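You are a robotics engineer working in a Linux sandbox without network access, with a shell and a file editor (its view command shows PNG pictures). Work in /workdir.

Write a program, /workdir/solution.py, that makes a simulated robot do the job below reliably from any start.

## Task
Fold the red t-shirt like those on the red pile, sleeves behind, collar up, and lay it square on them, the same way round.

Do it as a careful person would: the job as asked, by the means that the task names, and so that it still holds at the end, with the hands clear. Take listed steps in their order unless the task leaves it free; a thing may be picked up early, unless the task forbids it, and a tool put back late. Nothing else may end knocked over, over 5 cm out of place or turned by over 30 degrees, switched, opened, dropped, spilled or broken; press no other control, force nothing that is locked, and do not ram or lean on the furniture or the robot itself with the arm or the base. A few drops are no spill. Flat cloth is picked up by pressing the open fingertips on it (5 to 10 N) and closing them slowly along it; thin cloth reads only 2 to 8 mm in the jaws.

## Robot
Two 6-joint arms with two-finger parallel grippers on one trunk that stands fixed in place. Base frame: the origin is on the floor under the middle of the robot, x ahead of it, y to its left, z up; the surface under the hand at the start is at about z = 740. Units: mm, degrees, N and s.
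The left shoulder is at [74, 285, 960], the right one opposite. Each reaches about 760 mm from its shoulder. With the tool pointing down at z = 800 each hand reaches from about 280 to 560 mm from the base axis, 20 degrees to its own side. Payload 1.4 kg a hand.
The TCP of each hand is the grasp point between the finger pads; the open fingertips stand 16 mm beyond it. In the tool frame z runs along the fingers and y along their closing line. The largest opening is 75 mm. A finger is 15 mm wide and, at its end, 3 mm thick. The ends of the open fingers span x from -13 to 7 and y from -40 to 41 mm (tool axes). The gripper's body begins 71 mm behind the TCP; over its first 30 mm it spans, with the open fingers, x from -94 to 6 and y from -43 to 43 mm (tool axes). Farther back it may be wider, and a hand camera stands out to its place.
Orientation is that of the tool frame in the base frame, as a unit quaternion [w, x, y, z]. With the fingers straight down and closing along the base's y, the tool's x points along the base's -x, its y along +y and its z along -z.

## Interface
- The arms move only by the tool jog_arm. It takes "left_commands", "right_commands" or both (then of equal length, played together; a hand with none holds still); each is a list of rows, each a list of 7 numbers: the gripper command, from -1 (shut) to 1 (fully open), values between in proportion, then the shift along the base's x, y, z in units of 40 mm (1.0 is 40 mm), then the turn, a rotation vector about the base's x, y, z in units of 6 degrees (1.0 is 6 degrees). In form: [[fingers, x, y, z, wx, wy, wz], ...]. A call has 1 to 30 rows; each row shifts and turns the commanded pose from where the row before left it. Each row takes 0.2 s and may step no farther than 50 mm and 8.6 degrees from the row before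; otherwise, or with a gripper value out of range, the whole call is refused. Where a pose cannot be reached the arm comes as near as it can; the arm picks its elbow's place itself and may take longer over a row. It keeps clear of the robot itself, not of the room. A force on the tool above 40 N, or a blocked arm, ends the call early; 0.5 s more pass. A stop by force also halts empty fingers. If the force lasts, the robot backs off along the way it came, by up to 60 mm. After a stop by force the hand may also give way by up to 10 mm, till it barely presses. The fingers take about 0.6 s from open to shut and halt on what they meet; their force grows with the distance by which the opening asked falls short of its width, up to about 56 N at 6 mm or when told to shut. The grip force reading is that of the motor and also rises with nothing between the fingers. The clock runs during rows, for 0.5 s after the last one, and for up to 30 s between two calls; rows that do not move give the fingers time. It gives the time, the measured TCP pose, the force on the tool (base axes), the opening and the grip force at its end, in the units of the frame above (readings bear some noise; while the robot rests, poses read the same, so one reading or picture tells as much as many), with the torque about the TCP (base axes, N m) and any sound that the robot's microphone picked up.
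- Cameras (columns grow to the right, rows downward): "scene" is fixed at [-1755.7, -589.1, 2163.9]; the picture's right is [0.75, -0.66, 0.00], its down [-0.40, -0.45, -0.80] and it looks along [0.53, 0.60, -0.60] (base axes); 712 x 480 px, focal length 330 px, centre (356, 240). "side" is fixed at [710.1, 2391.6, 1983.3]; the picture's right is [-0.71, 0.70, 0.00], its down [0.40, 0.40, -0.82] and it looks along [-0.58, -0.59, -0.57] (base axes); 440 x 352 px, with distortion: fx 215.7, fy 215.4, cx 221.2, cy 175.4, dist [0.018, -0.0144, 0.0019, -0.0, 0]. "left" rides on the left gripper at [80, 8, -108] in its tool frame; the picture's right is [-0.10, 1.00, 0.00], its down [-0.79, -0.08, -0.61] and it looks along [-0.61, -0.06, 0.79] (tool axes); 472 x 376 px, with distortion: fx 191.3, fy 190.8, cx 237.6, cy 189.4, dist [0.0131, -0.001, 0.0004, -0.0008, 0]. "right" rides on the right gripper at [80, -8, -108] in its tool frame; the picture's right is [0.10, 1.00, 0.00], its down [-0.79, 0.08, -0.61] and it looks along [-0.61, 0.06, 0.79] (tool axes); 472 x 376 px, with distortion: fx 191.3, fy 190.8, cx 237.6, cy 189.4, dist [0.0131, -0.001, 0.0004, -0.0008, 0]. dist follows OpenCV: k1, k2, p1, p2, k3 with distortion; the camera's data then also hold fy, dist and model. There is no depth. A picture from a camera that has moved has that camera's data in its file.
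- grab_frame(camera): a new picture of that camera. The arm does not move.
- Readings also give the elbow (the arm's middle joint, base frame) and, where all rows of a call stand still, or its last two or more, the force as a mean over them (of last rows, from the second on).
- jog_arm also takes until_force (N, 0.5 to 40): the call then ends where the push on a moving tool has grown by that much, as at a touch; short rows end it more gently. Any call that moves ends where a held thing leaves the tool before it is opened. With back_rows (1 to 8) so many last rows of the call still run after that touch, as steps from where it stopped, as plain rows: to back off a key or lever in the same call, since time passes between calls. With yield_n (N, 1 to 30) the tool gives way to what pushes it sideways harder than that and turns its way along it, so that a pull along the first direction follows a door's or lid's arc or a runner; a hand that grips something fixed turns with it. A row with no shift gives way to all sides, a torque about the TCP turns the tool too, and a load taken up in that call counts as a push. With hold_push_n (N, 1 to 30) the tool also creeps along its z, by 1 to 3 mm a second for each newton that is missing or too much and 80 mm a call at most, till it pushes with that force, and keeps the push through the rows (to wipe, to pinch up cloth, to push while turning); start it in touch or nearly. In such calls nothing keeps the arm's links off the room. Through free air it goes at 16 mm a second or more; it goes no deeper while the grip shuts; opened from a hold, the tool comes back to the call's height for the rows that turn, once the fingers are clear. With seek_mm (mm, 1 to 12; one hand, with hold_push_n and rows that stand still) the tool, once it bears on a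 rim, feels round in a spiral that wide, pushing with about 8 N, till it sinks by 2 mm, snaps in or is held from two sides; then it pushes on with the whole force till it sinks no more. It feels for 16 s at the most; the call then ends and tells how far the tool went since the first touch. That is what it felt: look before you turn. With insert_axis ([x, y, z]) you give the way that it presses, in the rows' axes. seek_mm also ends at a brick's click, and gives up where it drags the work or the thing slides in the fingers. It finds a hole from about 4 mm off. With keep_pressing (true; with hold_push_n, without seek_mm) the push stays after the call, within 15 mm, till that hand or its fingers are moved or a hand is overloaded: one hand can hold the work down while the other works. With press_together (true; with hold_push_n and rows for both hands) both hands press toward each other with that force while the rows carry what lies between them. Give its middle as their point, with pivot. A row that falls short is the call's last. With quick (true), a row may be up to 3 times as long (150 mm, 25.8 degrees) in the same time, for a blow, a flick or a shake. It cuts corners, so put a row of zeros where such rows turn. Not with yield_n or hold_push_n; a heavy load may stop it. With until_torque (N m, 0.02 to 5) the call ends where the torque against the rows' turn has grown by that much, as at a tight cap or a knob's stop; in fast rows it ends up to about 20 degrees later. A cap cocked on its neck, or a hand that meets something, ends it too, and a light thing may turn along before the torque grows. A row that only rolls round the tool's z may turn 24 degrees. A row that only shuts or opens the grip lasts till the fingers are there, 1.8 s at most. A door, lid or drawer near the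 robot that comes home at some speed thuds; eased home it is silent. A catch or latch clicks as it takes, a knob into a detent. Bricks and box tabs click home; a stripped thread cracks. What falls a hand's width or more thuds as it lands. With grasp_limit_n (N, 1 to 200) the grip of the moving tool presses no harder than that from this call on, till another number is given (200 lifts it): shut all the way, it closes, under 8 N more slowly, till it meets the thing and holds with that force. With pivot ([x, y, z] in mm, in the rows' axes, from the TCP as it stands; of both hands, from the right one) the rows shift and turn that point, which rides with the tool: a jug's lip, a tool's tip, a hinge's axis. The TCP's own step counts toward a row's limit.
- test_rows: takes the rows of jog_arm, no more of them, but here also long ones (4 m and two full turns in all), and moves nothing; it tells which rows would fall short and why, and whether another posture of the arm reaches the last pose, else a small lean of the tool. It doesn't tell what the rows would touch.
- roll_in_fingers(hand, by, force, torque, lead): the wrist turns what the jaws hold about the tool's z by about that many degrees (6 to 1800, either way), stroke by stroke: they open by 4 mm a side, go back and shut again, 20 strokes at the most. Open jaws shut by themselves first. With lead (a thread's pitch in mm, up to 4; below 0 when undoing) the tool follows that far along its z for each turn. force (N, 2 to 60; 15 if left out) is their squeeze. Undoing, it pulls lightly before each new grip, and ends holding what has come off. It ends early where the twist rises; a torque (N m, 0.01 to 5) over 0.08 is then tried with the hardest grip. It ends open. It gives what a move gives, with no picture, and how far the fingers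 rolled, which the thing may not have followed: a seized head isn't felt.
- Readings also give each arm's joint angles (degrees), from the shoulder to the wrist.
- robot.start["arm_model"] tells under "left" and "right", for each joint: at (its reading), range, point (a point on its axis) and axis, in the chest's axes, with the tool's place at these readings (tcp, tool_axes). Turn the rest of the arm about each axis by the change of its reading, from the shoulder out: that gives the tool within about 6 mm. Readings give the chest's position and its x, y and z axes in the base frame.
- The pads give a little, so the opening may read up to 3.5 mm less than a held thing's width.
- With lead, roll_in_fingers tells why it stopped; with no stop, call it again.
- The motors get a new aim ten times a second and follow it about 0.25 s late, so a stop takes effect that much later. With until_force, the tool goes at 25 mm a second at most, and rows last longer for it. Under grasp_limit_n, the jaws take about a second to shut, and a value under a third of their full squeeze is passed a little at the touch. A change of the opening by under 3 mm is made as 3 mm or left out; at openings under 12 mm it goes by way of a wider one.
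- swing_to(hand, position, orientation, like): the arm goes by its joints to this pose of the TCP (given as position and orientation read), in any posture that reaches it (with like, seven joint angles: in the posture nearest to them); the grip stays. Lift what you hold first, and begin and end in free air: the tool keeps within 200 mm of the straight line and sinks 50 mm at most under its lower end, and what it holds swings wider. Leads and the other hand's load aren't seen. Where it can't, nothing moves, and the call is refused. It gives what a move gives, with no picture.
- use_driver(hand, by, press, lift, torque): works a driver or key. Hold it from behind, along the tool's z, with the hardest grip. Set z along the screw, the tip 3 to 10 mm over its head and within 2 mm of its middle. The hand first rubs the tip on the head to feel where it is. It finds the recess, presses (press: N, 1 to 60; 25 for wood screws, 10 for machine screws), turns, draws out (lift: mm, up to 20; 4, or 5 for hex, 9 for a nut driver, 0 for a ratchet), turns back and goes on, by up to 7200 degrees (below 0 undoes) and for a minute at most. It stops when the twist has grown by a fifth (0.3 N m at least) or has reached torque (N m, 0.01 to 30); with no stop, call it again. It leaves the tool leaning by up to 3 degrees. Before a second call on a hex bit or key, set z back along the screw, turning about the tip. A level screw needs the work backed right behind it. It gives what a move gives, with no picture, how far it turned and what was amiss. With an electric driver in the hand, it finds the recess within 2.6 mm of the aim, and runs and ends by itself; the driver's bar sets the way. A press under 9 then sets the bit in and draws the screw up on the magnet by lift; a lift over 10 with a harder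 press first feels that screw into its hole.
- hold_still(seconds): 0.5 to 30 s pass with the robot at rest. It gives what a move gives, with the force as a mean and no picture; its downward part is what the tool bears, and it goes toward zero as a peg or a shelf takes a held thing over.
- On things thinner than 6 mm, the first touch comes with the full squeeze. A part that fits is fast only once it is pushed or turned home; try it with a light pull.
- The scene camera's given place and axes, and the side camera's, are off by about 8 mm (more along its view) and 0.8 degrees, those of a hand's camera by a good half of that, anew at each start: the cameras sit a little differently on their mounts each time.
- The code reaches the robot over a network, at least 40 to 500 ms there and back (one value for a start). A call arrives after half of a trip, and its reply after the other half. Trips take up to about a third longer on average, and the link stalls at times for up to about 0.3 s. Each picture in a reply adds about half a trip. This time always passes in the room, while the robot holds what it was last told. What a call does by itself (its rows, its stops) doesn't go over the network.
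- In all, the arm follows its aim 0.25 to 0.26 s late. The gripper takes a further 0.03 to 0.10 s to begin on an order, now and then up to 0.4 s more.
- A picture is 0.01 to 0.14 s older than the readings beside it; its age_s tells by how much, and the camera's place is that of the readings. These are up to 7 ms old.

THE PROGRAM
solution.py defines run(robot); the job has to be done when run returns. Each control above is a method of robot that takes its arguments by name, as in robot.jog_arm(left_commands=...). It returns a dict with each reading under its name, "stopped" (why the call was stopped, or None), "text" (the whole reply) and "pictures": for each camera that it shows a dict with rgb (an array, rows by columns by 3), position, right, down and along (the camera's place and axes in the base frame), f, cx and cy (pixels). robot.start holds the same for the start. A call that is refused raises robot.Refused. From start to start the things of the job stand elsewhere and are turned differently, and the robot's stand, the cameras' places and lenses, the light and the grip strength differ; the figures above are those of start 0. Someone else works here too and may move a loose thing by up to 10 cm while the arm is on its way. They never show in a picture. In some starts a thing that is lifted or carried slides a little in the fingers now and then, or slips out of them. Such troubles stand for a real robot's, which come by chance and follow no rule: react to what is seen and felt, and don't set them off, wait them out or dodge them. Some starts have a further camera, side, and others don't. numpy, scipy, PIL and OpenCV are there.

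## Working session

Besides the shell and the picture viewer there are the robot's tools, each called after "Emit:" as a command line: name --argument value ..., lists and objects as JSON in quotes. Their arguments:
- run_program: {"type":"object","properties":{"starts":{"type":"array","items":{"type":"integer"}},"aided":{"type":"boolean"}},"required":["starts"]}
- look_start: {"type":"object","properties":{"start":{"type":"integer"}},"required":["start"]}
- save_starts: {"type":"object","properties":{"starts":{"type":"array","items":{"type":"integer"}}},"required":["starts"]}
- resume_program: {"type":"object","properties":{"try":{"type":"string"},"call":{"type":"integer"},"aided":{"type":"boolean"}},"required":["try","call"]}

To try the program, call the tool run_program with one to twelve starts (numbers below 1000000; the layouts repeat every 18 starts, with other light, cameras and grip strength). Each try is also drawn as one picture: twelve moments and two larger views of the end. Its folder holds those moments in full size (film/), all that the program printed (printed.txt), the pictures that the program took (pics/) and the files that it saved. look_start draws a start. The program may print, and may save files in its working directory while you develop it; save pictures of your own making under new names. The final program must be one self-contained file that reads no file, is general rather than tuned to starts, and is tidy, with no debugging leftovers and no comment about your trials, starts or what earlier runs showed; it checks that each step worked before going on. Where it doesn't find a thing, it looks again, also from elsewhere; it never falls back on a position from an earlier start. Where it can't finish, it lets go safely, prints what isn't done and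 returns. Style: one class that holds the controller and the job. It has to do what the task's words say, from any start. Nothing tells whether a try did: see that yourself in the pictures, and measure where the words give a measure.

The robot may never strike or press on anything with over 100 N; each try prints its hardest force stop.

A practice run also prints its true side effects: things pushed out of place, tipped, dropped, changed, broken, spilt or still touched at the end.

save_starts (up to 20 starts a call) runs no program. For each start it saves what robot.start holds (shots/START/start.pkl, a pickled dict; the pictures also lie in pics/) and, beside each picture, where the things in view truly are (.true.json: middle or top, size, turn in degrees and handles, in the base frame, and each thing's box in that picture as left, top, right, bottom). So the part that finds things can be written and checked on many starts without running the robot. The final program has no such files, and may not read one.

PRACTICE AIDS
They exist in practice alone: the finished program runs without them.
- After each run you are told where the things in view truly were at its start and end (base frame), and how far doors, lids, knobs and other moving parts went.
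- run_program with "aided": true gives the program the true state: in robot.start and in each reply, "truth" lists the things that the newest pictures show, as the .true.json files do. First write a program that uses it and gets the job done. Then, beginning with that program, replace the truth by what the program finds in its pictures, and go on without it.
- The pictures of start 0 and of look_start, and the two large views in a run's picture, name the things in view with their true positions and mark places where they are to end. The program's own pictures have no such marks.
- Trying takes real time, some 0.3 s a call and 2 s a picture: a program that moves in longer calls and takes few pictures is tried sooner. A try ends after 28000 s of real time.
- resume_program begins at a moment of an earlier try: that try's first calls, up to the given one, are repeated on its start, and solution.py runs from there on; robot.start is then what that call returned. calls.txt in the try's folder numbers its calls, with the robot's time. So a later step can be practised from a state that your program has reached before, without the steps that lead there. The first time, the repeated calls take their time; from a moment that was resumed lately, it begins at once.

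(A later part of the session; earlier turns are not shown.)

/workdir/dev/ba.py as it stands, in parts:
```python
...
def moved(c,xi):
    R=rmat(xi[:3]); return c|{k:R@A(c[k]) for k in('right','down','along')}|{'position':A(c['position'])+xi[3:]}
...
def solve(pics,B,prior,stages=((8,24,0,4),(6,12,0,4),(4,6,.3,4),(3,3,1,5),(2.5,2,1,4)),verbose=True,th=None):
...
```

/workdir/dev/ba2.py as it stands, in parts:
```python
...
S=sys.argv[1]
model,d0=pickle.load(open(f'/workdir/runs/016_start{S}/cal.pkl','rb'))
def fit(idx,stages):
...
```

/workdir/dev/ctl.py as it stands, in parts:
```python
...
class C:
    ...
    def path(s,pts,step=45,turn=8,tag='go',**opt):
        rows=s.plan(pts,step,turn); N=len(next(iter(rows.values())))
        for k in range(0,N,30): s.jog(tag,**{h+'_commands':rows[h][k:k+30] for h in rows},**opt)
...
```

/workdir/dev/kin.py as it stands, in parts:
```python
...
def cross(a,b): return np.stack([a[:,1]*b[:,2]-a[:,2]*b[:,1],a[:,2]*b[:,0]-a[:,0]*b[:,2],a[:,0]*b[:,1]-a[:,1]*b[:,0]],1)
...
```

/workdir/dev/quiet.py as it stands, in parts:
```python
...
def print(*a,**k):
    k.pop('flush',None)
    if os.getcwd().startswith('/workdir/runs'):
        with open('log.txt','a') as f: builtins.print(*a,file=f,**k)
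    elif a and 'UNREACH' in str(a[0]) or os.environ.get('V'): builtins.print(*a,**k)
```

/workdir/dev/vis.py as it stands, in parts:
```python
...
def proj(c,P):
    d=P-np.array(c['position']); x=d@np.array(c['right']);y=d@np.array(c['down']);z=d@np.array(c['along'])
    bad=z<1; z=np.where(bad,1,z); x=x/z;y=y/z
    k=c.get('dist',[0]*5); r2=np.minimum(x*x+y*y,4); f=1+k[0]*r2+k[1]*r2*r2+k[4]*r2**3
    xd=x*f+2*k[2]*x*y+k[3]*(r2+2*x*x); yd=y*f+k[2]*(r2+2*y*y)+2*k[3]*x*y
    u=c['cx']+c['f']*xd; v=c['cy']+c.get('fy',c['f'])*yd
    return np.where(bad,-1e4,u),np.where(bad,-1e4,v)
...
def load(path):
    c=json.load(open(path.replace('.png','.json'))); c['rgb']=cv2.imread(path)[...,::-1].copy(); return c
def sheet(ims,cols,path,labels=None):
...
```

View /workdir/v/a.png

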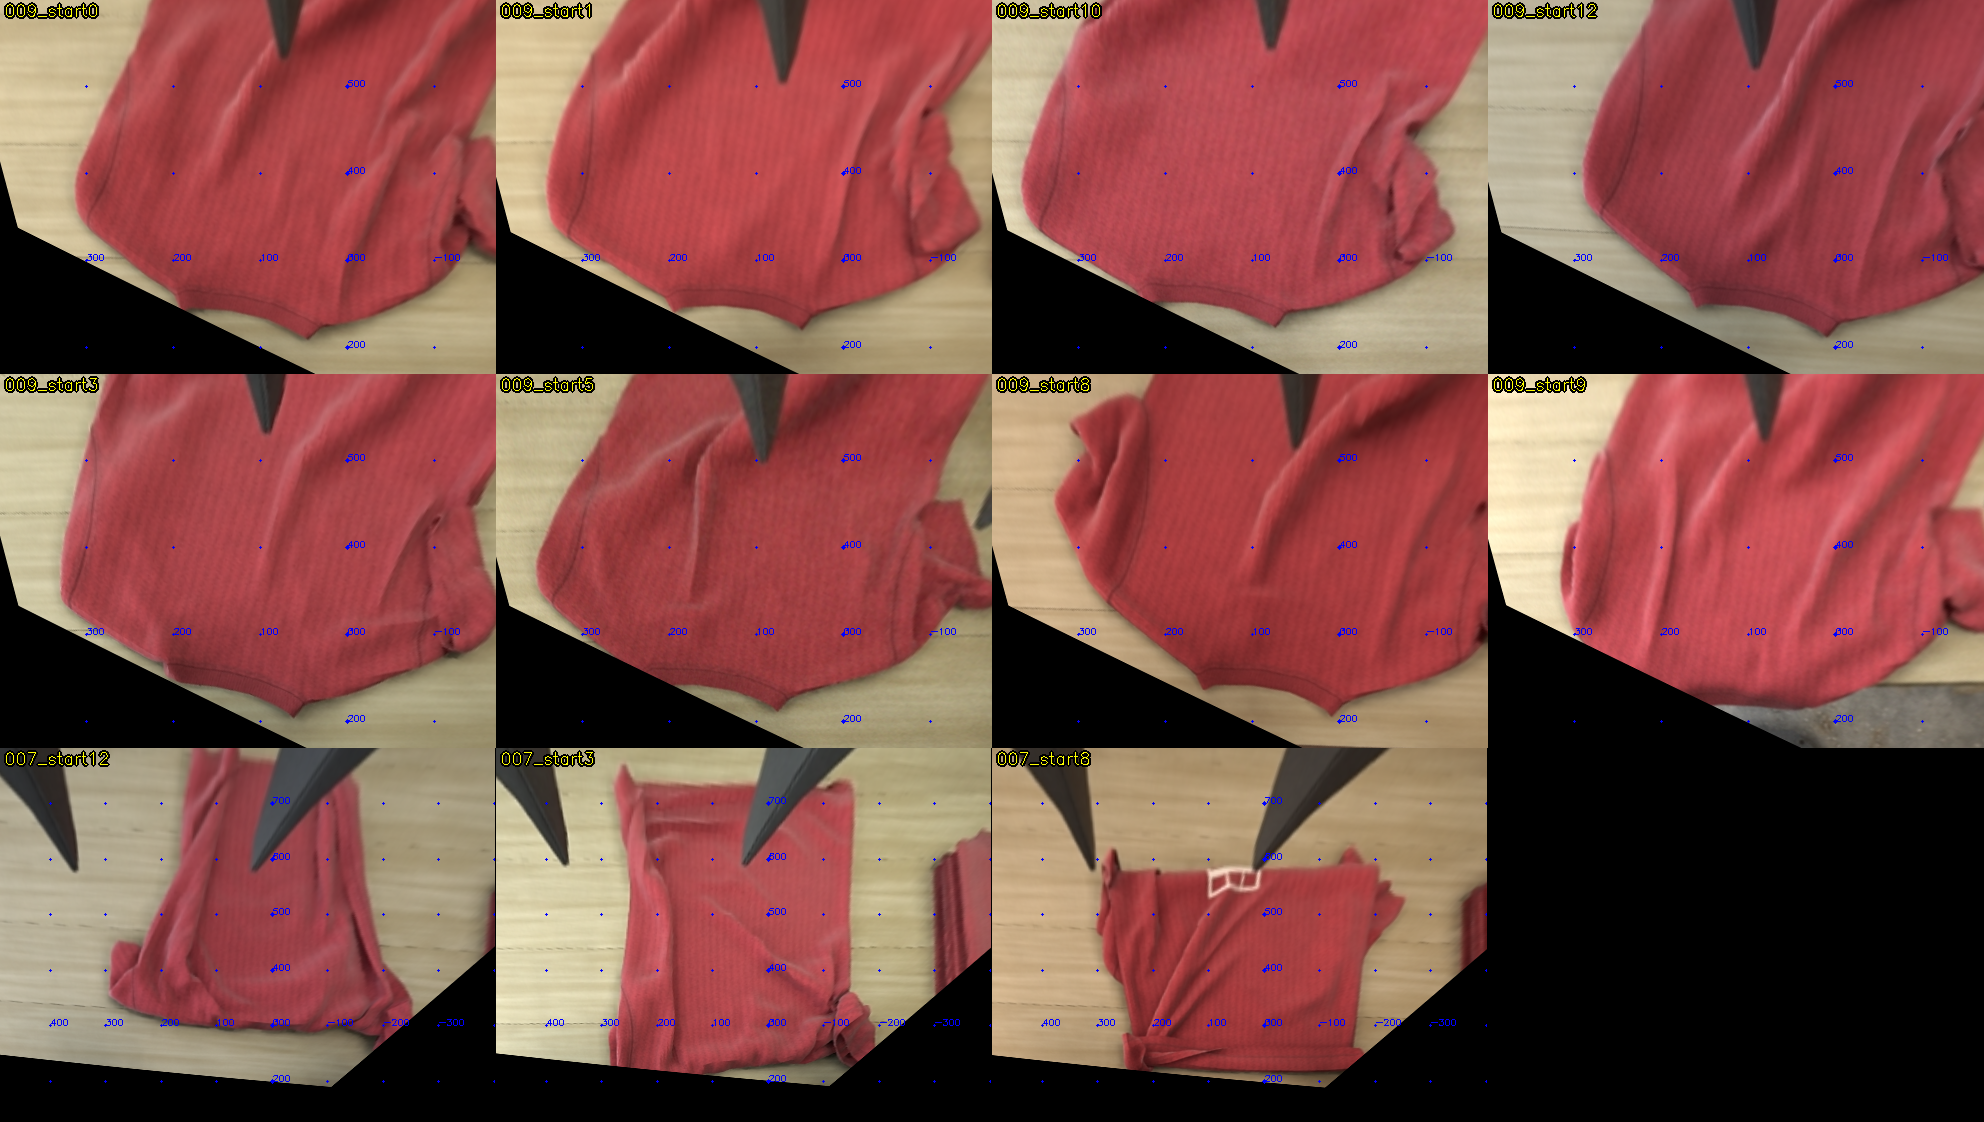

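```bash
cd /workdir/dev; python - <<'E'
from ba import *
ims=[];lab=[]
for S in (3,9,12,7):
    d,x=pickle.load(open(f'/tmp/ba{S}.pkl','rb'))
    T=[t for e in d for t in e[5] if 'neck' in t][0]; p=A(T['own_corners'][0])
    ks=sorted(range(len(d)),key=lambda k:np.linalg.norm(A(d[k][1]['position'])-p)+1e4*(not 20<proj(d[k][1],p)[0]<450 or not 20<proj(d[k][1],p)[1]<250))[:3]
    for k in ks:
        c=moved(d[k][1],x[k]); u,v=proj(c,p); r=int(190*110/np.linalg.norm(c['position']-p))
        M=np.array([[-200/r,0,200+u*200/r],[0,-200/r,200+v*200/r]]); im=cv2.warpAffine(c['rgb'],M,(400,400),flags=cv2.INTER_CUBIC)
        cv2.circle(im,(200,200),3,(0,0,255),-1); ims.append(im); lab.append(f'{S} {k} {np.round(c["position"]-p).astype(int).tolist()}')
sheet(ims,4,'/workdir/v/a.png',lab)
E
```

```text
(no output)
```

View /workdir/v/a.png

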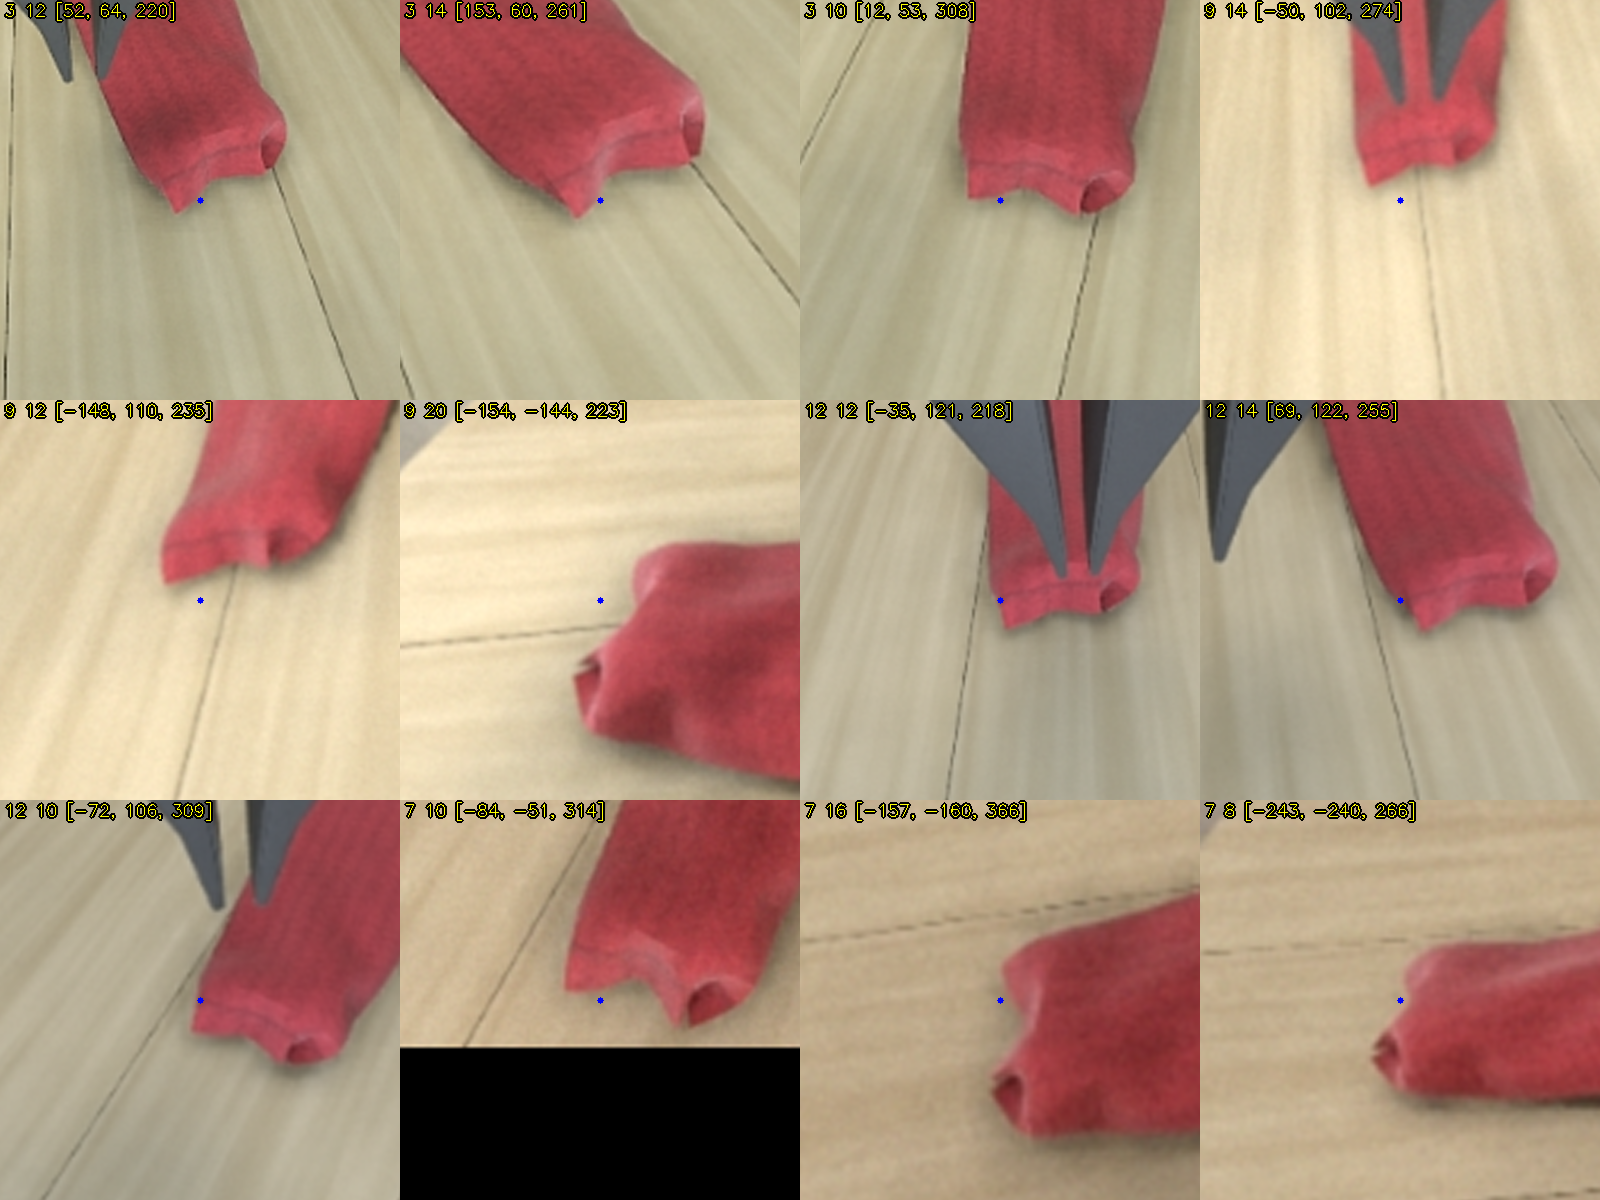

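```bash
mkdir -p /workdir/src; cd /workdir/src; cat > a_geo.py <<'E'
"""Folds a red t-shirt like those on the red pile and lays it on them.

Lengths are in mm, in the robot's base frame. Headings, yaws and leans are in degrees.
"""
import cv2
import numpy as np
from scipy import ndimage
from scipy.spatial.transform import Rotation

HANDS = ("left", "right")
UP = np.array([0.0, 0.0, 1.0])
TABLE = 740.0           # height of the table top
FINGERTIP = 16.0        # the fingertips stand this far beyond the TCP
JOINTS = [0, 1, 3, 4, 5, 6]     # the six real joints among the seven readings


# ---------------------------------------------------------------- geometry

def vec(*values):
    return np.array(values, float)


def unit(vector):
    return vector / np.linalg.norm(vector)


def rotation(vector):
    return cv2.Rodrigues(np.asarray(vector, float))[0]


def rotation_vector(matrix):
    return Rotation.from_matrix(matrix).as_rotvec()


def axes_of(heading):
    """The level unit vectors along a heading and to the left of it."""
    c, s = np.cos(np.radians(heading)), np.sin(np.radians(heading))
    return vec(c, s, 0), vec(-s, c, 0)


def heading_of(vector):
    return np.degrees(np.arctan2(vector[1], vector[0]))


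def at_height(point, z):
    return vec(point[0], point[1], z)


def tool_axes(yaw, lean=0.0, toward=None):
    """Fingers down and closing across the yaw, then leant so that they point `toward`."""
    across = axes_of(yaw if toward is None else toward)[1]
    return rotation(-np.radians(lean) * across) @ rotation(np.radians(yaw) * UP) @ np.diag([-1.0, 1, -1])


# -------------------------------------------------------------- kinematics

def read_arm(start, hand):
    model = start["arm_model"][hand]
    chest, frame = np.array(start["chest position"]), np.array(start["chest axes"]).T
    limits = np.array(model["range"])[JOINTS] + [4, -4]
    limits[2, 0] = 30       # a straighter elbow is close to singular
    axes = np.array(model["axis"])[JOINTS] @ frame.T
    return {"at": np.radians(model["at"])[JOINTS],
            "limits": np.radians(limits).T,
            "points": np.array(model["point"])[JOINTS] @ frame.T + chest,
            "axes": axes / np.linalg.norm(axes, axis=1)[:, None],
            "tcp": frame @ model["tcp"] + chest,
            "tool": Rotation.from_matrix(frame @ np.array(model["tool_axes"]).T).as_matrix()}


def forward(arm, joints):
    """The tool's place and axes, and the joints' points and axes, at these joint angles."""
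    turn, shift, points, axes = np.eye(3), np.zeros(3), [], []
    for point, axis, angle in zip(arm["points"], arm["axes"], joints - arm["at"]):
        points.append(turn @ point + shift)
        axes.append(turn @ axis)
        turn = turn @ rotation(axis * angle)
        shift = points[-1] - turn @ point
    return turn @ arm["tcp"] + shift, turn @ arm["tool"], np.array(points), np.array(axes)


def inverse(arm, place, axes, joints):
    """Joint angles that reach the place, with the tool's axes as near as the limits allow."""
    weight = 10.0
    joints = np.clip(joints, *arm["limits"])
    for _ in range(40):
        now, now_axes, points, hinges = forward(arm, joints)
        error = np.r_[place - now, weight * rotation_vector(axes @ now_axes.T)]
        jacobian = np.vstack([np.cross(hinges, now - points).T, weight * hinges.T])
        damping = 20 + 30 * np.linalg.norm(error[:3])
        free, step = np.ones(6, bool), np.zeros(6)
        for _ in range(4):
            part = jacobian[:, free]
            rest = error - jacobian[:, ~free] @ step[~free]
            step[free] = np.linalg.solve(part.T @ part + damping * np.eye(free.sum()), part.T @ rest)
            allowed = np.clip(joints + step, *arm["limits"]) - joints
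            blocked, step = np.abs(allowed - step) > 1e-9, allowed
            if not blocked.any():
                break
            free &= ~blocked
        joints = joints + step * min(1, 0.4 / max(np.abs(step).max(), 1e-9))
        if np.abs(step).max() < 1e-3:
            break
    return joints


def joint_errors(arm, joints):
    """Matrix from an arm's 18 error terms (offset, sag, backlash) to its joints' errors."""
    place, axes, points, hinges = forward(arm, joints)
    links = [(1, 1.2, (points[1] + points[2]) / 2), (2, 1.0, (points[2] + points[3]) / 2),
             (4, 0.5, points[4]), (5, 0.8, place - 110 * axes[:, 2])]
    torque = sum(0.0098 * mass * (np.cross(UP, centre - points) * hinges).sum(1) * (np.arange(6) <= last)
                 for last, mass, centre in links)
    return np.hstack([np.eye(6), np.diag(torque), np.diag(np.tanh(torque / 0.08))])


def camera_errors(arm, joints, camera):
    """Matrix from those terms and the mount's six to the turn and shift of the hand's camera."""
    _, axes, points, hinges = forward(arm, joints)
    jacobian = np.vstack([hinges.T, np.cross(hinges, camera["position"] - points).T])
    return np.hstack([jacobian @ joint_errors(arm, joints), np.kron(np.eye(2), axes)])


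# ---------------------------------------------------------------- pictures

def corrected(camera, error):
    turn = rotation(error[:3])
    return {**camera, "position": camera["position"] + error[3:],
            **{name: turn @ camera[name] for name in ("right", "down", "along")}}


def sample(camera, image, points):
    """The image's values where the camera sees the points; zero outside the picture."""
    rays = (points - camera["position"]).astype("f4")
    depth = np.maximum(rays @ np.float32(camera["along"]), 1)
    x, y = rays @ np.float32(camera["right"]) / depth, rays @ np.float32(camera["down"]) / depth
    k1, k2, p1, p2, k3 = camera.get("dist", (0, 0, 0, 0, 0))
    r2 = np.minimum(x * x + y * y, 4)
    gain = 1 + r2 * (k1 + r2 * (k2 + r2 * k3))
    column = camera["cx"] + camera["f"] * (x * gain + 2 * p1 * x * y + p2 * (r2 + 2 * x * x))
    row = camera["cy"] + camera.get("fy", camera["f"]) * (y * gain + 2 * p2 * x * y + p1 * (r2 + 2 * y * y))
    return cv2.remap(image, (column - 0.5).astype("f4"), (row - 0.5).astype("f4"), cv2.INTER_LINEAR)


def colour_layers(rgb):
    """Per pixel: redness (0 to 1), log brightness, is bare wood, is not hidden by the robot."""
    log = np.log(rgb.astype("f4") + 6)
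    smooth = cv2.GaussianBlur(log, (0, 0), 1)
    warm, yellow, bright = smooth[..., 0] - smooth[..., 1], smooth[..., 1] - smooth[..., 2], smooth.mean(2)
    red = warm > 0.55
    likely = ~red & (yellow > 0.17) & (bright > 4.3)
    if not likely.any():
        likely = np.ones_like(red)
    warm0, yellow0, bright0 = (np.median(layer[likely]) for layer in (warm, yellow, bright))
    wood = (np.abs(warm - warm0) < 0.11) & (np.abs(yellow - yellow0) < 0.15) & (bright > bright0 - 0.55)
    rim = ndimage.binary_dilation(red, np.ones((7, 7))) & (bright > bright0 - 1) & (warm > warm0 - 0.05)
    return np.dstack([np.clip((warm - 0.3) / 0.5, 0, 1), log.mean(2),
                      ndimage.binary_erosion(wood, np.ones((3, 3))), wood | red | rim]).astype("f4")


def table_features(camera, layers, points, blur, grain_weight):
    """The cloth's outline and the wood's grain as one camera sees them on the table, and their weights."""
    def soften(image, sigma=blur):
        return cv2.GaussianBlur(image, (0, 0), sigma)

    rays = (points - camera["position"]).astype("f4")
    distance = np.linalg.norm(rays, axis=2)
    quality = np.clip(-rays[..., 2] / distance * (400 / distance) ** 2, 0, 1)
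    cloth, table = sample(camera, layers, points + 7 * UP), sample(camera, layers, points)
    known = soften(cloth[..., 3])
    outline = soften(cloth[..., 0] * cloth[..., 3]) / (known + 1e-3)
    wood = (table[..., 2] > 0.99).astype("f4")
    shade, bare = table[..., 1] * wood, soften(wood)
    grain = soften(shade) / (bare + 1e-3) - soften(shade, 4 * blur) / (soften(wood, 4 * blur) + 1e-3)
    weights = [np.clip(5 * known - 4, 0, 1) * (0.15 if grain_weight else 1), np.clip(5 * bare - 4, 0, 1) * grain_weight]
    return [outline / 0.12, grain / 0.012], quality * np.array(weights), rays


def fit_errors(cameras, design, spread):
    """The error terms with which all cameras agree on the table (Gauss-Newton, coarse to fine).

    design[n] takes the terms to the turn and shift of camera n; spread holds their likely sizes.
    """
    layers = [colour_layers(camera["rgb"]) for camera in cameras]
    terms, flat = np.zeros(len(spread)), np.vstack(design)
    for cell, blur, grain_weight in [(10, 24, 0)] * 3 + [(6, 12, 0)] * 3 + [(4, 6, 0.3)] * 3 + [(3, 3, 1)] * 4:
        points = np.dstack(np.broadcast_arrays(*np.ogrid[230:860:cell, -700:600:cell], TABLE))
        views = [table_features(corrected(camera, rows @ terms), layer, points, blur / cell, grain_weight)
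                 for camera, layer, rows in zip(cameras, layers, design)]
        values, weights, rays = (np.array(part, "f4") for part in zip(*views))
        normal, gradient = np.zeros((len(flat), len(flat))), np.zeros(len(flat))
        for value, weight in zip(values.swapaxes(0, 1), weights.swapaxes(0, 1)):
            def mean(images):
                return (images * weight).sum(0) / (weight.sum(0) + 1e-6)

            weight /= 1 + (value - mean(value)) ** 2
            slope_x, slope_y = (mean(slope) for slope in np.gradient(value, cell, axis=(1, 2)))
            used = ((weight > 0.02).sum(0) > 1) & (np.hypot(slope_x, slope_y) > 0.01)
            slope, residual, weighted = np.c_[slope_x[used], slope_y[used]], value - mean(value), []
            for n, ray in enumerate(rays[:, used]):
                pull = np.c_[slope, -(slope * ray[:, :2]).sum(1) / ray[:, 2]]
                jacobian, block = -np.c_[np.cross(ray, pull), pull].astype(float), slice(6 * n, 6 * n + 6)
                weighted.append(jacobian * weight[n][used][:, None])
                normal[block, block] += weighted[-1].T @ jacobian
                gradient[block] += weighted[-1].T @ residual[n][used]
            weighted = np.hstack(weighted)
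            normal -= weighted.T @ (weighted / (weight.sum(0)[used][:, None] + 1e-6))
        trust = (cell / blur) ** 2 / 12
        terms -= 1.3 * np.linalg.solve(trust * flat.T @ normal @ flat + np.diag(spread ** -2.0),
                                       trust * flat.T @ gradient + terms / spread ** 2)
    return terms
E
python - <<'E'
import pickle
s=pickle.load(open('/workdir/shots/3/start.pkl','rb')); print([k for k in s]); print({k:(v if k!='rgb' else v.shape) for k,v in s['pictures']['left'].items()}); print(s['text'][-500:])
E
cat /workdir/runs/018_start8/calls.txt | head -5; cat /workdir/shots/3/pics/000_right.true.json | head -c 1800
```

```text
['stopped', 'text', 'time', 'left_position', 'left_orientation', 'left_force', 'left_torque', 'left_gripper_width', 'left_grasp_force', 'left_joint angles', 'left_elbow', 'right_position', 'right_orientation', 'right_force', 'right_torque', 'right_gripper_width', 'right_grasp_force', 'right_joint angles', 'right_elbow', 'chest position', 'chest axes', 'pictures', 'arm_model']
{'position': array([ 224.2,  144.4, 1071.3]), 'right': array([ 0.1004,  0.9949, -0.0025]), 'down': array([ 0.7889, -0.0781,  0.6096]), 'along': array([ 0.6063, -0.0631, -0.7927]), 'f': 191.3, 'cx': 237.6, 'cy': 189.4, 'fy': 190.8, 'dist': array([ 0.0131, -0.001 ,  0.0004, -0.0008,  0.    ]), 'model': 'radial', 'age_s': 0.031, 'rgb': (376, 472, 3)}
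2
left_joint angles: [29.3, 12.9, 0.0, 93.9, 73.4, 89.7, 29.2]
left_elbow: [129.0, 261.2, 1216.9]
right_position: [305.9, -134.6, 964.3]
right_orientation: [0.002, -0.002, 1.0, -0.001]
right_force: [0.6, 0.7, 0.4]
right_torque: [0.0, 0.02, 0.03]
right_gripper_width: 75.0
right_grasp_force: 0.0
right_joint angles: [29.9, 13.5, 0.0, 93.1, 73.4, 90.2, 29.7]
right_elbow: [130.9, -259.0, 1217.1]
chest position: [-0.0, -0.1, 960.0]
chest axes: [[1.0, -0.0004, 0.0], [0.0004, 1.0, 0.0], [0.0, 0.0, 1.0]]
1 0.1 s grab_frame
2 0.4 s grab_frame
3 3.1 s jog_arm
4 12.3 s jog_arm
5 18.1 s jog_arm
{"time_s": 0.0, "things": [{"name": "red t-shirt", "centre": [391.0, 7.0, 756.0], "corners": [[536.0, -128.0, 755.0], [367.0, 403.0, 747.0], [316.0, 389.0, 753.0], [274.0, -241.0, 755.0]], "top_z": 799.0, "own_corners": [[357.0, 395.0, 743.0], [524.0, 67.0, 742.0], [534.0, -62.0, 741.0], [470.0, -138.0, 741.0]], "lies_open": 0.32, "neck": [263.0, -197.0, 746.0], "box": [159, 57, 478, 218]}, {"name": "folded red t-shirt", "centre": [464.0, -454.0, 769.0], "size": [286.0, 372.0, 20.0], "yaw": -88.0, "tilt": 0, "foot_top_z": [760.0, 779.0], "box": [-5, 59, 138, 237]}, {"name": "folded red t-shirt", "centre": [470.0, -449.0, 749.0], "size": [286.0, 372.0, 20.0], "yaw": -91.0, "tilt": 0, "foot_top_z": [736.0, 762.0], "box": [-5, 51, 144, 202]}]}
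```

```bash
cd /workdir/src; cat > t_cal.py <<'E'
import pickle,time,sys
exec(open('a_geo.py').read())
for S in (3,9,12,7):
    model,d0=pickle.load(open(f'/workdir/runs/016_start{S}/cal.pkl','rb'))
    st={'arm_model':model,'chest position':[0,0,960.],'chest axes':np.eye(3)}
    arms={h:read_arm(st,h) for h in HANDS}
    d=[d0[2*k+j] for k in (0,3,5,8,11,12) for j in (0,1)]; N=len(d)
    design=np.zeros((N,6,48+6*N))
    for n,(h,c,q,*_) in enumerate(d):
        o=24*HANDS.index(h); design[n,:,o:o+24]=camera_errors(arms[h],np.radians(q)[JOINTS],c); design[n,:,48+6*n:54+6*n]=np.eye(6)
    spread=np.r_[np.tile(np.r_[np.radians([1.2,.7,.7,1.5,1.2,2,.01,.05,.1,.5,.5,.5,.01,.1,.1,.4,.4,.4,.3,.3,.3]),[2.5]*3],2),np.tile(np.r_[np.radians([.15]*3),[1]*3],N)]
    t=time.time(); th=fit_errors([x[1] for x in d],design,spread); print(S,round(time.time()-t,1),np.degrees(th[:6]).round(2),np.degrees(th[24:30]).round(2),th[21:24].round(1),th[45:48].round(1))
    T={}
    for e in d0:
        for t in e[5]: T[(t['name'],t['centre'][2]>760)]=t
    pickle.dump(([corrected(x[1],design[n]@th) for n,x in enumerate(d)],list(T.values())),open(f'/tmp/cal{S}.pkl','wb'))
E
python t_cal.py; cd ../dev; python ba2.py 3 | head -9 | tail -4
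```

```text
3 14.2 [ 0.17  0.2   0.25 -1.59 -0.77 -0.71] [-0.77  1.13  0.07 -0.48 -1.52 -0.99] [-0.4 -3.5  1.1] [-2.9  0.1  3.2]
9 15.5 [ 1.39 -0.25 -0.18 -0.99  0.42 -0.98] [-1.65  0.23  0.44  1.18 -1.35  1.96] [ 4.4 -1.9 -5. ] [ 4.1 -0.8  2.7]
12 14.6 [-1.35  0.22  0.44  2.08 -0.25  3.95] [ 1.7   0.47 -0.07 -0.28  0.58 -0.2 ] [-1.3 -1.3  2. ] [-3.   1.3 -0. ]
7 11.8 [ 0.49 -0.11 -0.12 -1.11 -1.25 -2.1 ] [-0.7  -0.07 -0.4   1.36  0.03  2.95] [ 1.1  3.7 -2.8] [ 6.2  1.1 -9.7]
off [ 0.17  0.2   0.25 -1.59 -0.77 -0.7 ] sag [-0.01  0.03  0.05  0.01  0.02] lash [ 0.    0.01 -0.1   0.42  0.2 ] mount [-0.32  0.34  0.12] [-0.4 -3.5  1.1]
off [-0.78  1.15  0.06 -0.47 -1.52 -0.99] sag [-0.01 -0.02  0.31 -0.09 -0.01] lash [ 0.02  0.    0.05  0.4  -0.04] mount [-0.01 -0.33 -0.02] [-3.   0.1  3.1]
res [0.11 0.07 0.12] [0.42 0.33 0.31]
tcp err  [ 4.1 -1.4 -4.1  1.4  1.  -5.1  4.3 -2.9 -3.8 -0.5  1.  -8.1  4.1 -1.3 -2.9  0.2 -2.3 -8.4]
```

```bash
cd /workdir/src; cat > b_see.py <<'E'


# ------------------------------------------------------- shapes on the table

CELL = 2.0
GRID = np.dstack(np.broadcast_arrays(*np.ogrid[100:940:CELL, -900:760:CELL], 0.0))


def red_shapes(cameras, height):
    """Outlines (n x 2) of the red things seen from above at this height, each with the points of its print."""
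    points = GRID + height * UP
    best, views = np.zeros(GRID.shape[:2]), []
    for camera in cameras:
        seen = sample(camera, colour_layers(camera["rgb"]), points)
        rays = points - camera["position"]
        quality = -rays[..., 2] / np.linalg.norm(rays, axis=2) ** 3 * (seen[..., 3] > 0.99)
        views.append((seen[..., 0], quality))
        best = np.maximum(best, quality)
    redness = np.min([np.where(quality > 0.25 * best, red, 1) for red, quality in views], axis=0) * (best > 0)
    red = ndimage.binary_opening(cv2.GaussianBlur(redness, (0, 0), 0.7) > 0.5, np.ones((2, 2)))
    labels, count = ndimage.label(ndimage.binary_fill_holes(red))
    shapes = []
    for mask in (labels == n for n in range(1, count + 1)):
        if mask.sum() * CELL ** 2 > 15000:
            edge = max(cv2.findContours(mask.astype("u1"), cv2.RETR_EXTERNAL, cv2.CHAIN_APPROX_NONE)[0], key=len)
            shapes.append({"outline": evenly(GRID[edge[::-1, 0, 1], edge[::-1, 0, 0], :2]),
                           "area": GRID[mask][:, :2], "print": GRID[mask & ~red][:, :2]})
    return shapes


def evenly(outline):
    """A closed outline, smoothed, running anticlockwise with a point every millimetre."""
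    outline = ndimage.gaussian_filter1d(outline, 1.0, axis=0, mode="wrap")
    closed = np.vstack([outline, outline[:1]])
    if (closed[:-1, 0] * closed[1:, 1] - closed[1:, 0] * closed[:-1, 1]).sum() < 0:
        closed = closed[::-1]
    along = np.r_[0, np.cumsum(np.linalg.norm(np.diff(closed, axis=0), axis=1))]
    return np.stack([np.interp(np.arange(along[-1]), along, column) for column in closed.T], 1)


def bends(outline, span):
    """How far the outline turns at each point, judged over this span; corners that jut out are positive."""
    before, after = outline - np.roll(outline, span, 0), np.roll(outline, -span, 0) - outline
    return np.degrees(np.arctan2(before[:, 0] * after[:, 1] - before[:, 1] * after[:, 0], (before * after).sum(1)))


def corners(outline, span, least):
    """Indices of the corners that turn by at least this much."""
    bend = bends(outline, span)
    return np.flatnonzero((bend == ndimage.maximum_filter1d(bend, 2 * span - 1, mode="wrap")) & (bend > least))


def edge_from(outline, index, first, last):
    """Middle, direction (away from the index) and roughness of the outline between these offsets."""
    points = outline[(index + np.linspace(first, last, 30).astype(int)) % len(outline)]
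    middle = points.mean(0)
    _, spread, directions = np.linalg.svd(points - middle)
    return middle, directions[0] * np.sign(directions[0] @ (points[-1] - points[0])), spread[1] / 30 ** 0.5
E
cat > dv.py <<'E'
import pickle,time,sys,glob,json,os
for f in ('a_geo.py','b_see.py'): exec(open('/workdir/src/'+f).read())
np.set_printoptions(precision=1,suppress=True,linewidth=160)
sys.path.append('/workdir/dev')
from vis import sheet
class Pic:
    def __init__(s,cams,z,X=(150,800),Y=(-400,560),res=1.5):
        s.X,s.Y,s.res=X,Y,res
        P=np.dstack(np.broadcast_arrays(np.arange(X[1],X[0],-res)[:,None],np.arange(Y[1],Y[0],-res)[None],float(z)))
        acc=0;W=0
        for c in cams:
            o=sample(c,np.dstack([c['rgb'].astype('f4'),np.ones(c['rgb'].shape[:2],'f4')]),P); r=P-c['position']
            dark=(o[...,:3].max(2)<130)&(o[...,0]<o[...,1]*1.4+4); dark=cv2.dilate(dark.astype('u1'),np.ones((5,5)))
            w=((-r[...,2]*1e5/np.linalg.norm(r,axis=2)**3)**6*(o[...,3]>.99)*np.where(dark,1e-6,1))[...,None]; acc=acc+w*o[...,:3]; W=W+w
        s.im=np.clip(acc/(W+1e-30),0,255).astype('u1')
        for x in range(100,1000,100):
            for y in range(-900,900,100): s.dot((x,y),(0,0,255),1 if y else 2)
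        for x in range(100,1000,100): s.text((x,Y[1]),x)
        for y in range(-900,900,100): s.text((X[0]+3,y+15),y)
    def px(s,p): return (int(round((s.Y[1]-p[1])/s.res)),int(round((s.X[1]-p[0])/s.res)))
    def dot(s,p,c=(0,255,0),r=3): cv2.circle(s.im,s.px(p),r,c,-1)
    def text(s,p,t,c=(0,0,255)): cv2.putText(s.im,str(t),s.px(p),0,.35,c)
    def line(s,P,c=(0,255,255),closed=False): cv2.polylines(s.im,[np.array([s.px(p) for p in P])],closed,c,1)
E
cat > t1.py <<'E'
from dv import *
ims=[]
for S in (3,9,12,7):
    cams,T=pickle.load(open(f'/tmp/cal{S}.pkl','rb')); t=time.time(); sh=red_shapes(cams,744); print(time.time()-t)
    p=Pic(cams,744,(150,800),(-800,560),1.5)
    for s in sh:
        o=s['outline']; p.line(o); print(len(s['area'])*4,len(s['print'])*4)
        for i in corners(o,14,40): p.dot(o[i],r=2); p.text(o[i],int(bends(o,14)[i]))
    for t in T:
        for q in t.get('own_corners',[]): p.dot(q,(0,0,0),2)
    ims.append(p.im)
sheet(ims,2,'/workdir/v/a.png')
E
python t1.py
```

```text
4.3417768478393555
90604 1368
42816 0
16148 12
1.7054929733276367
98616 492
16016 0
29992 84
3.4202306270599365
67296 1016
102580 744
2.819430351257324
60452 0
103824 2456
```

View /workdir/v/a.png

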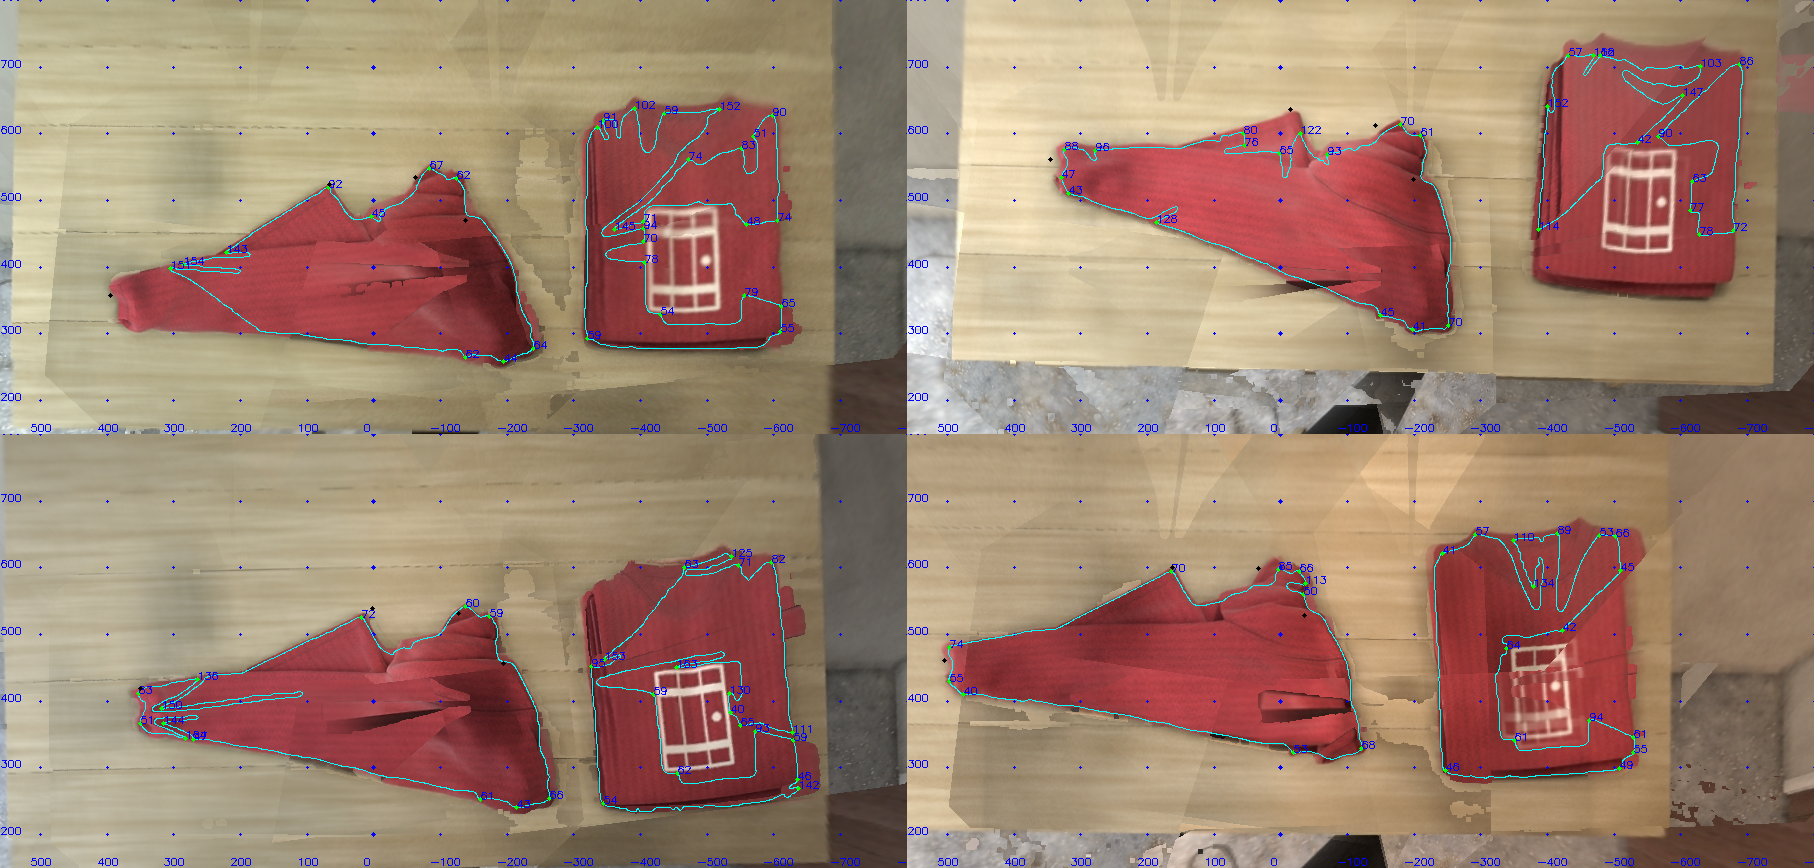

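```bash
cd /workdir/src; python - <<'E'
s=open('a_geo.py').read()
old=s[s.index("    rim = ndimage"):s.index("def table_features")]
new='''    rim = grown(red, 3) & (bright > bright0 - 1) & (warm > warm0 - 0.05)
    robot = grown((warm < warm0 - 0.03) & (yellow < yellow0 - 0.12) & (bright < bright0 - 0.45), 3)
    known = red | (wood | rim & grown(wood, 4)) & ~robot
    return np.dstack([np.clip((warm - 0.3) / 0.5, 0, 1), log.mean(2), ~grown(~wood, 1), known & ~robot]).astype("f4")


'''
s=s.replace(old,new).replace('''def colour_layers(rgb):''','''def grown(mask, by):
    return cv2.dilate(mask.astype("u1"), np.ones((2 * by + 1, 2 * by + 1))) > 0


def colour_layers(rgb):''').replace("known = red | (wood | rim & grown(wood, 4)) & ~robot","known = red | wood | rim & grown(wood, 4)")
open('a_geo.py','w').write(s)
s=open('b_see.py').read()
old=s[s.index("    best, views"):s.index("    red = ndimage.binary_opening")]
new='''    total, weight = 0, 1e-9
    for camera in cameras:
        seen = sample(camera, colour_layers(camera["rgb"]), points)
        rays = (points - camera["position"]) / 400
        quality = (rays[..., 2] ** 2 / (rays ** 2).sum(2) ** 2) ** 2 * (seen[..., 3] > 0.99)
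        total, weight = total + quality * seen[..., 0], weight + quality
    redness = total / weight
'''
open('b_see.py','w').write(s.replace(old,new))
E
python t1.py; python - <<'E'
from dv import *
ims=[]
for S in (3,9,12,7):
    cams,T=pickle.load(open(f'/tmp/cal{S}.pkl','rb'))
    for k in (1,6):
        L=colour_layers(cams[k]['rgb']); im=cams[k]['rgb'].copy(); im[L[...,3]<.5]=im[L[...,3]<.5]//2+np.array([0,0,120],'u1'); ims.append(im)
sheet(ims,4,'/workdir/v/b.png')
E
```

```text
1.1132771968841553
106716 0
103948 6932
0.9073700904846191
106616 0
105452 6912
0.9211816787719727
106892 5720
107660 0
1.0775020122528076
105692 4076
107072 0
```

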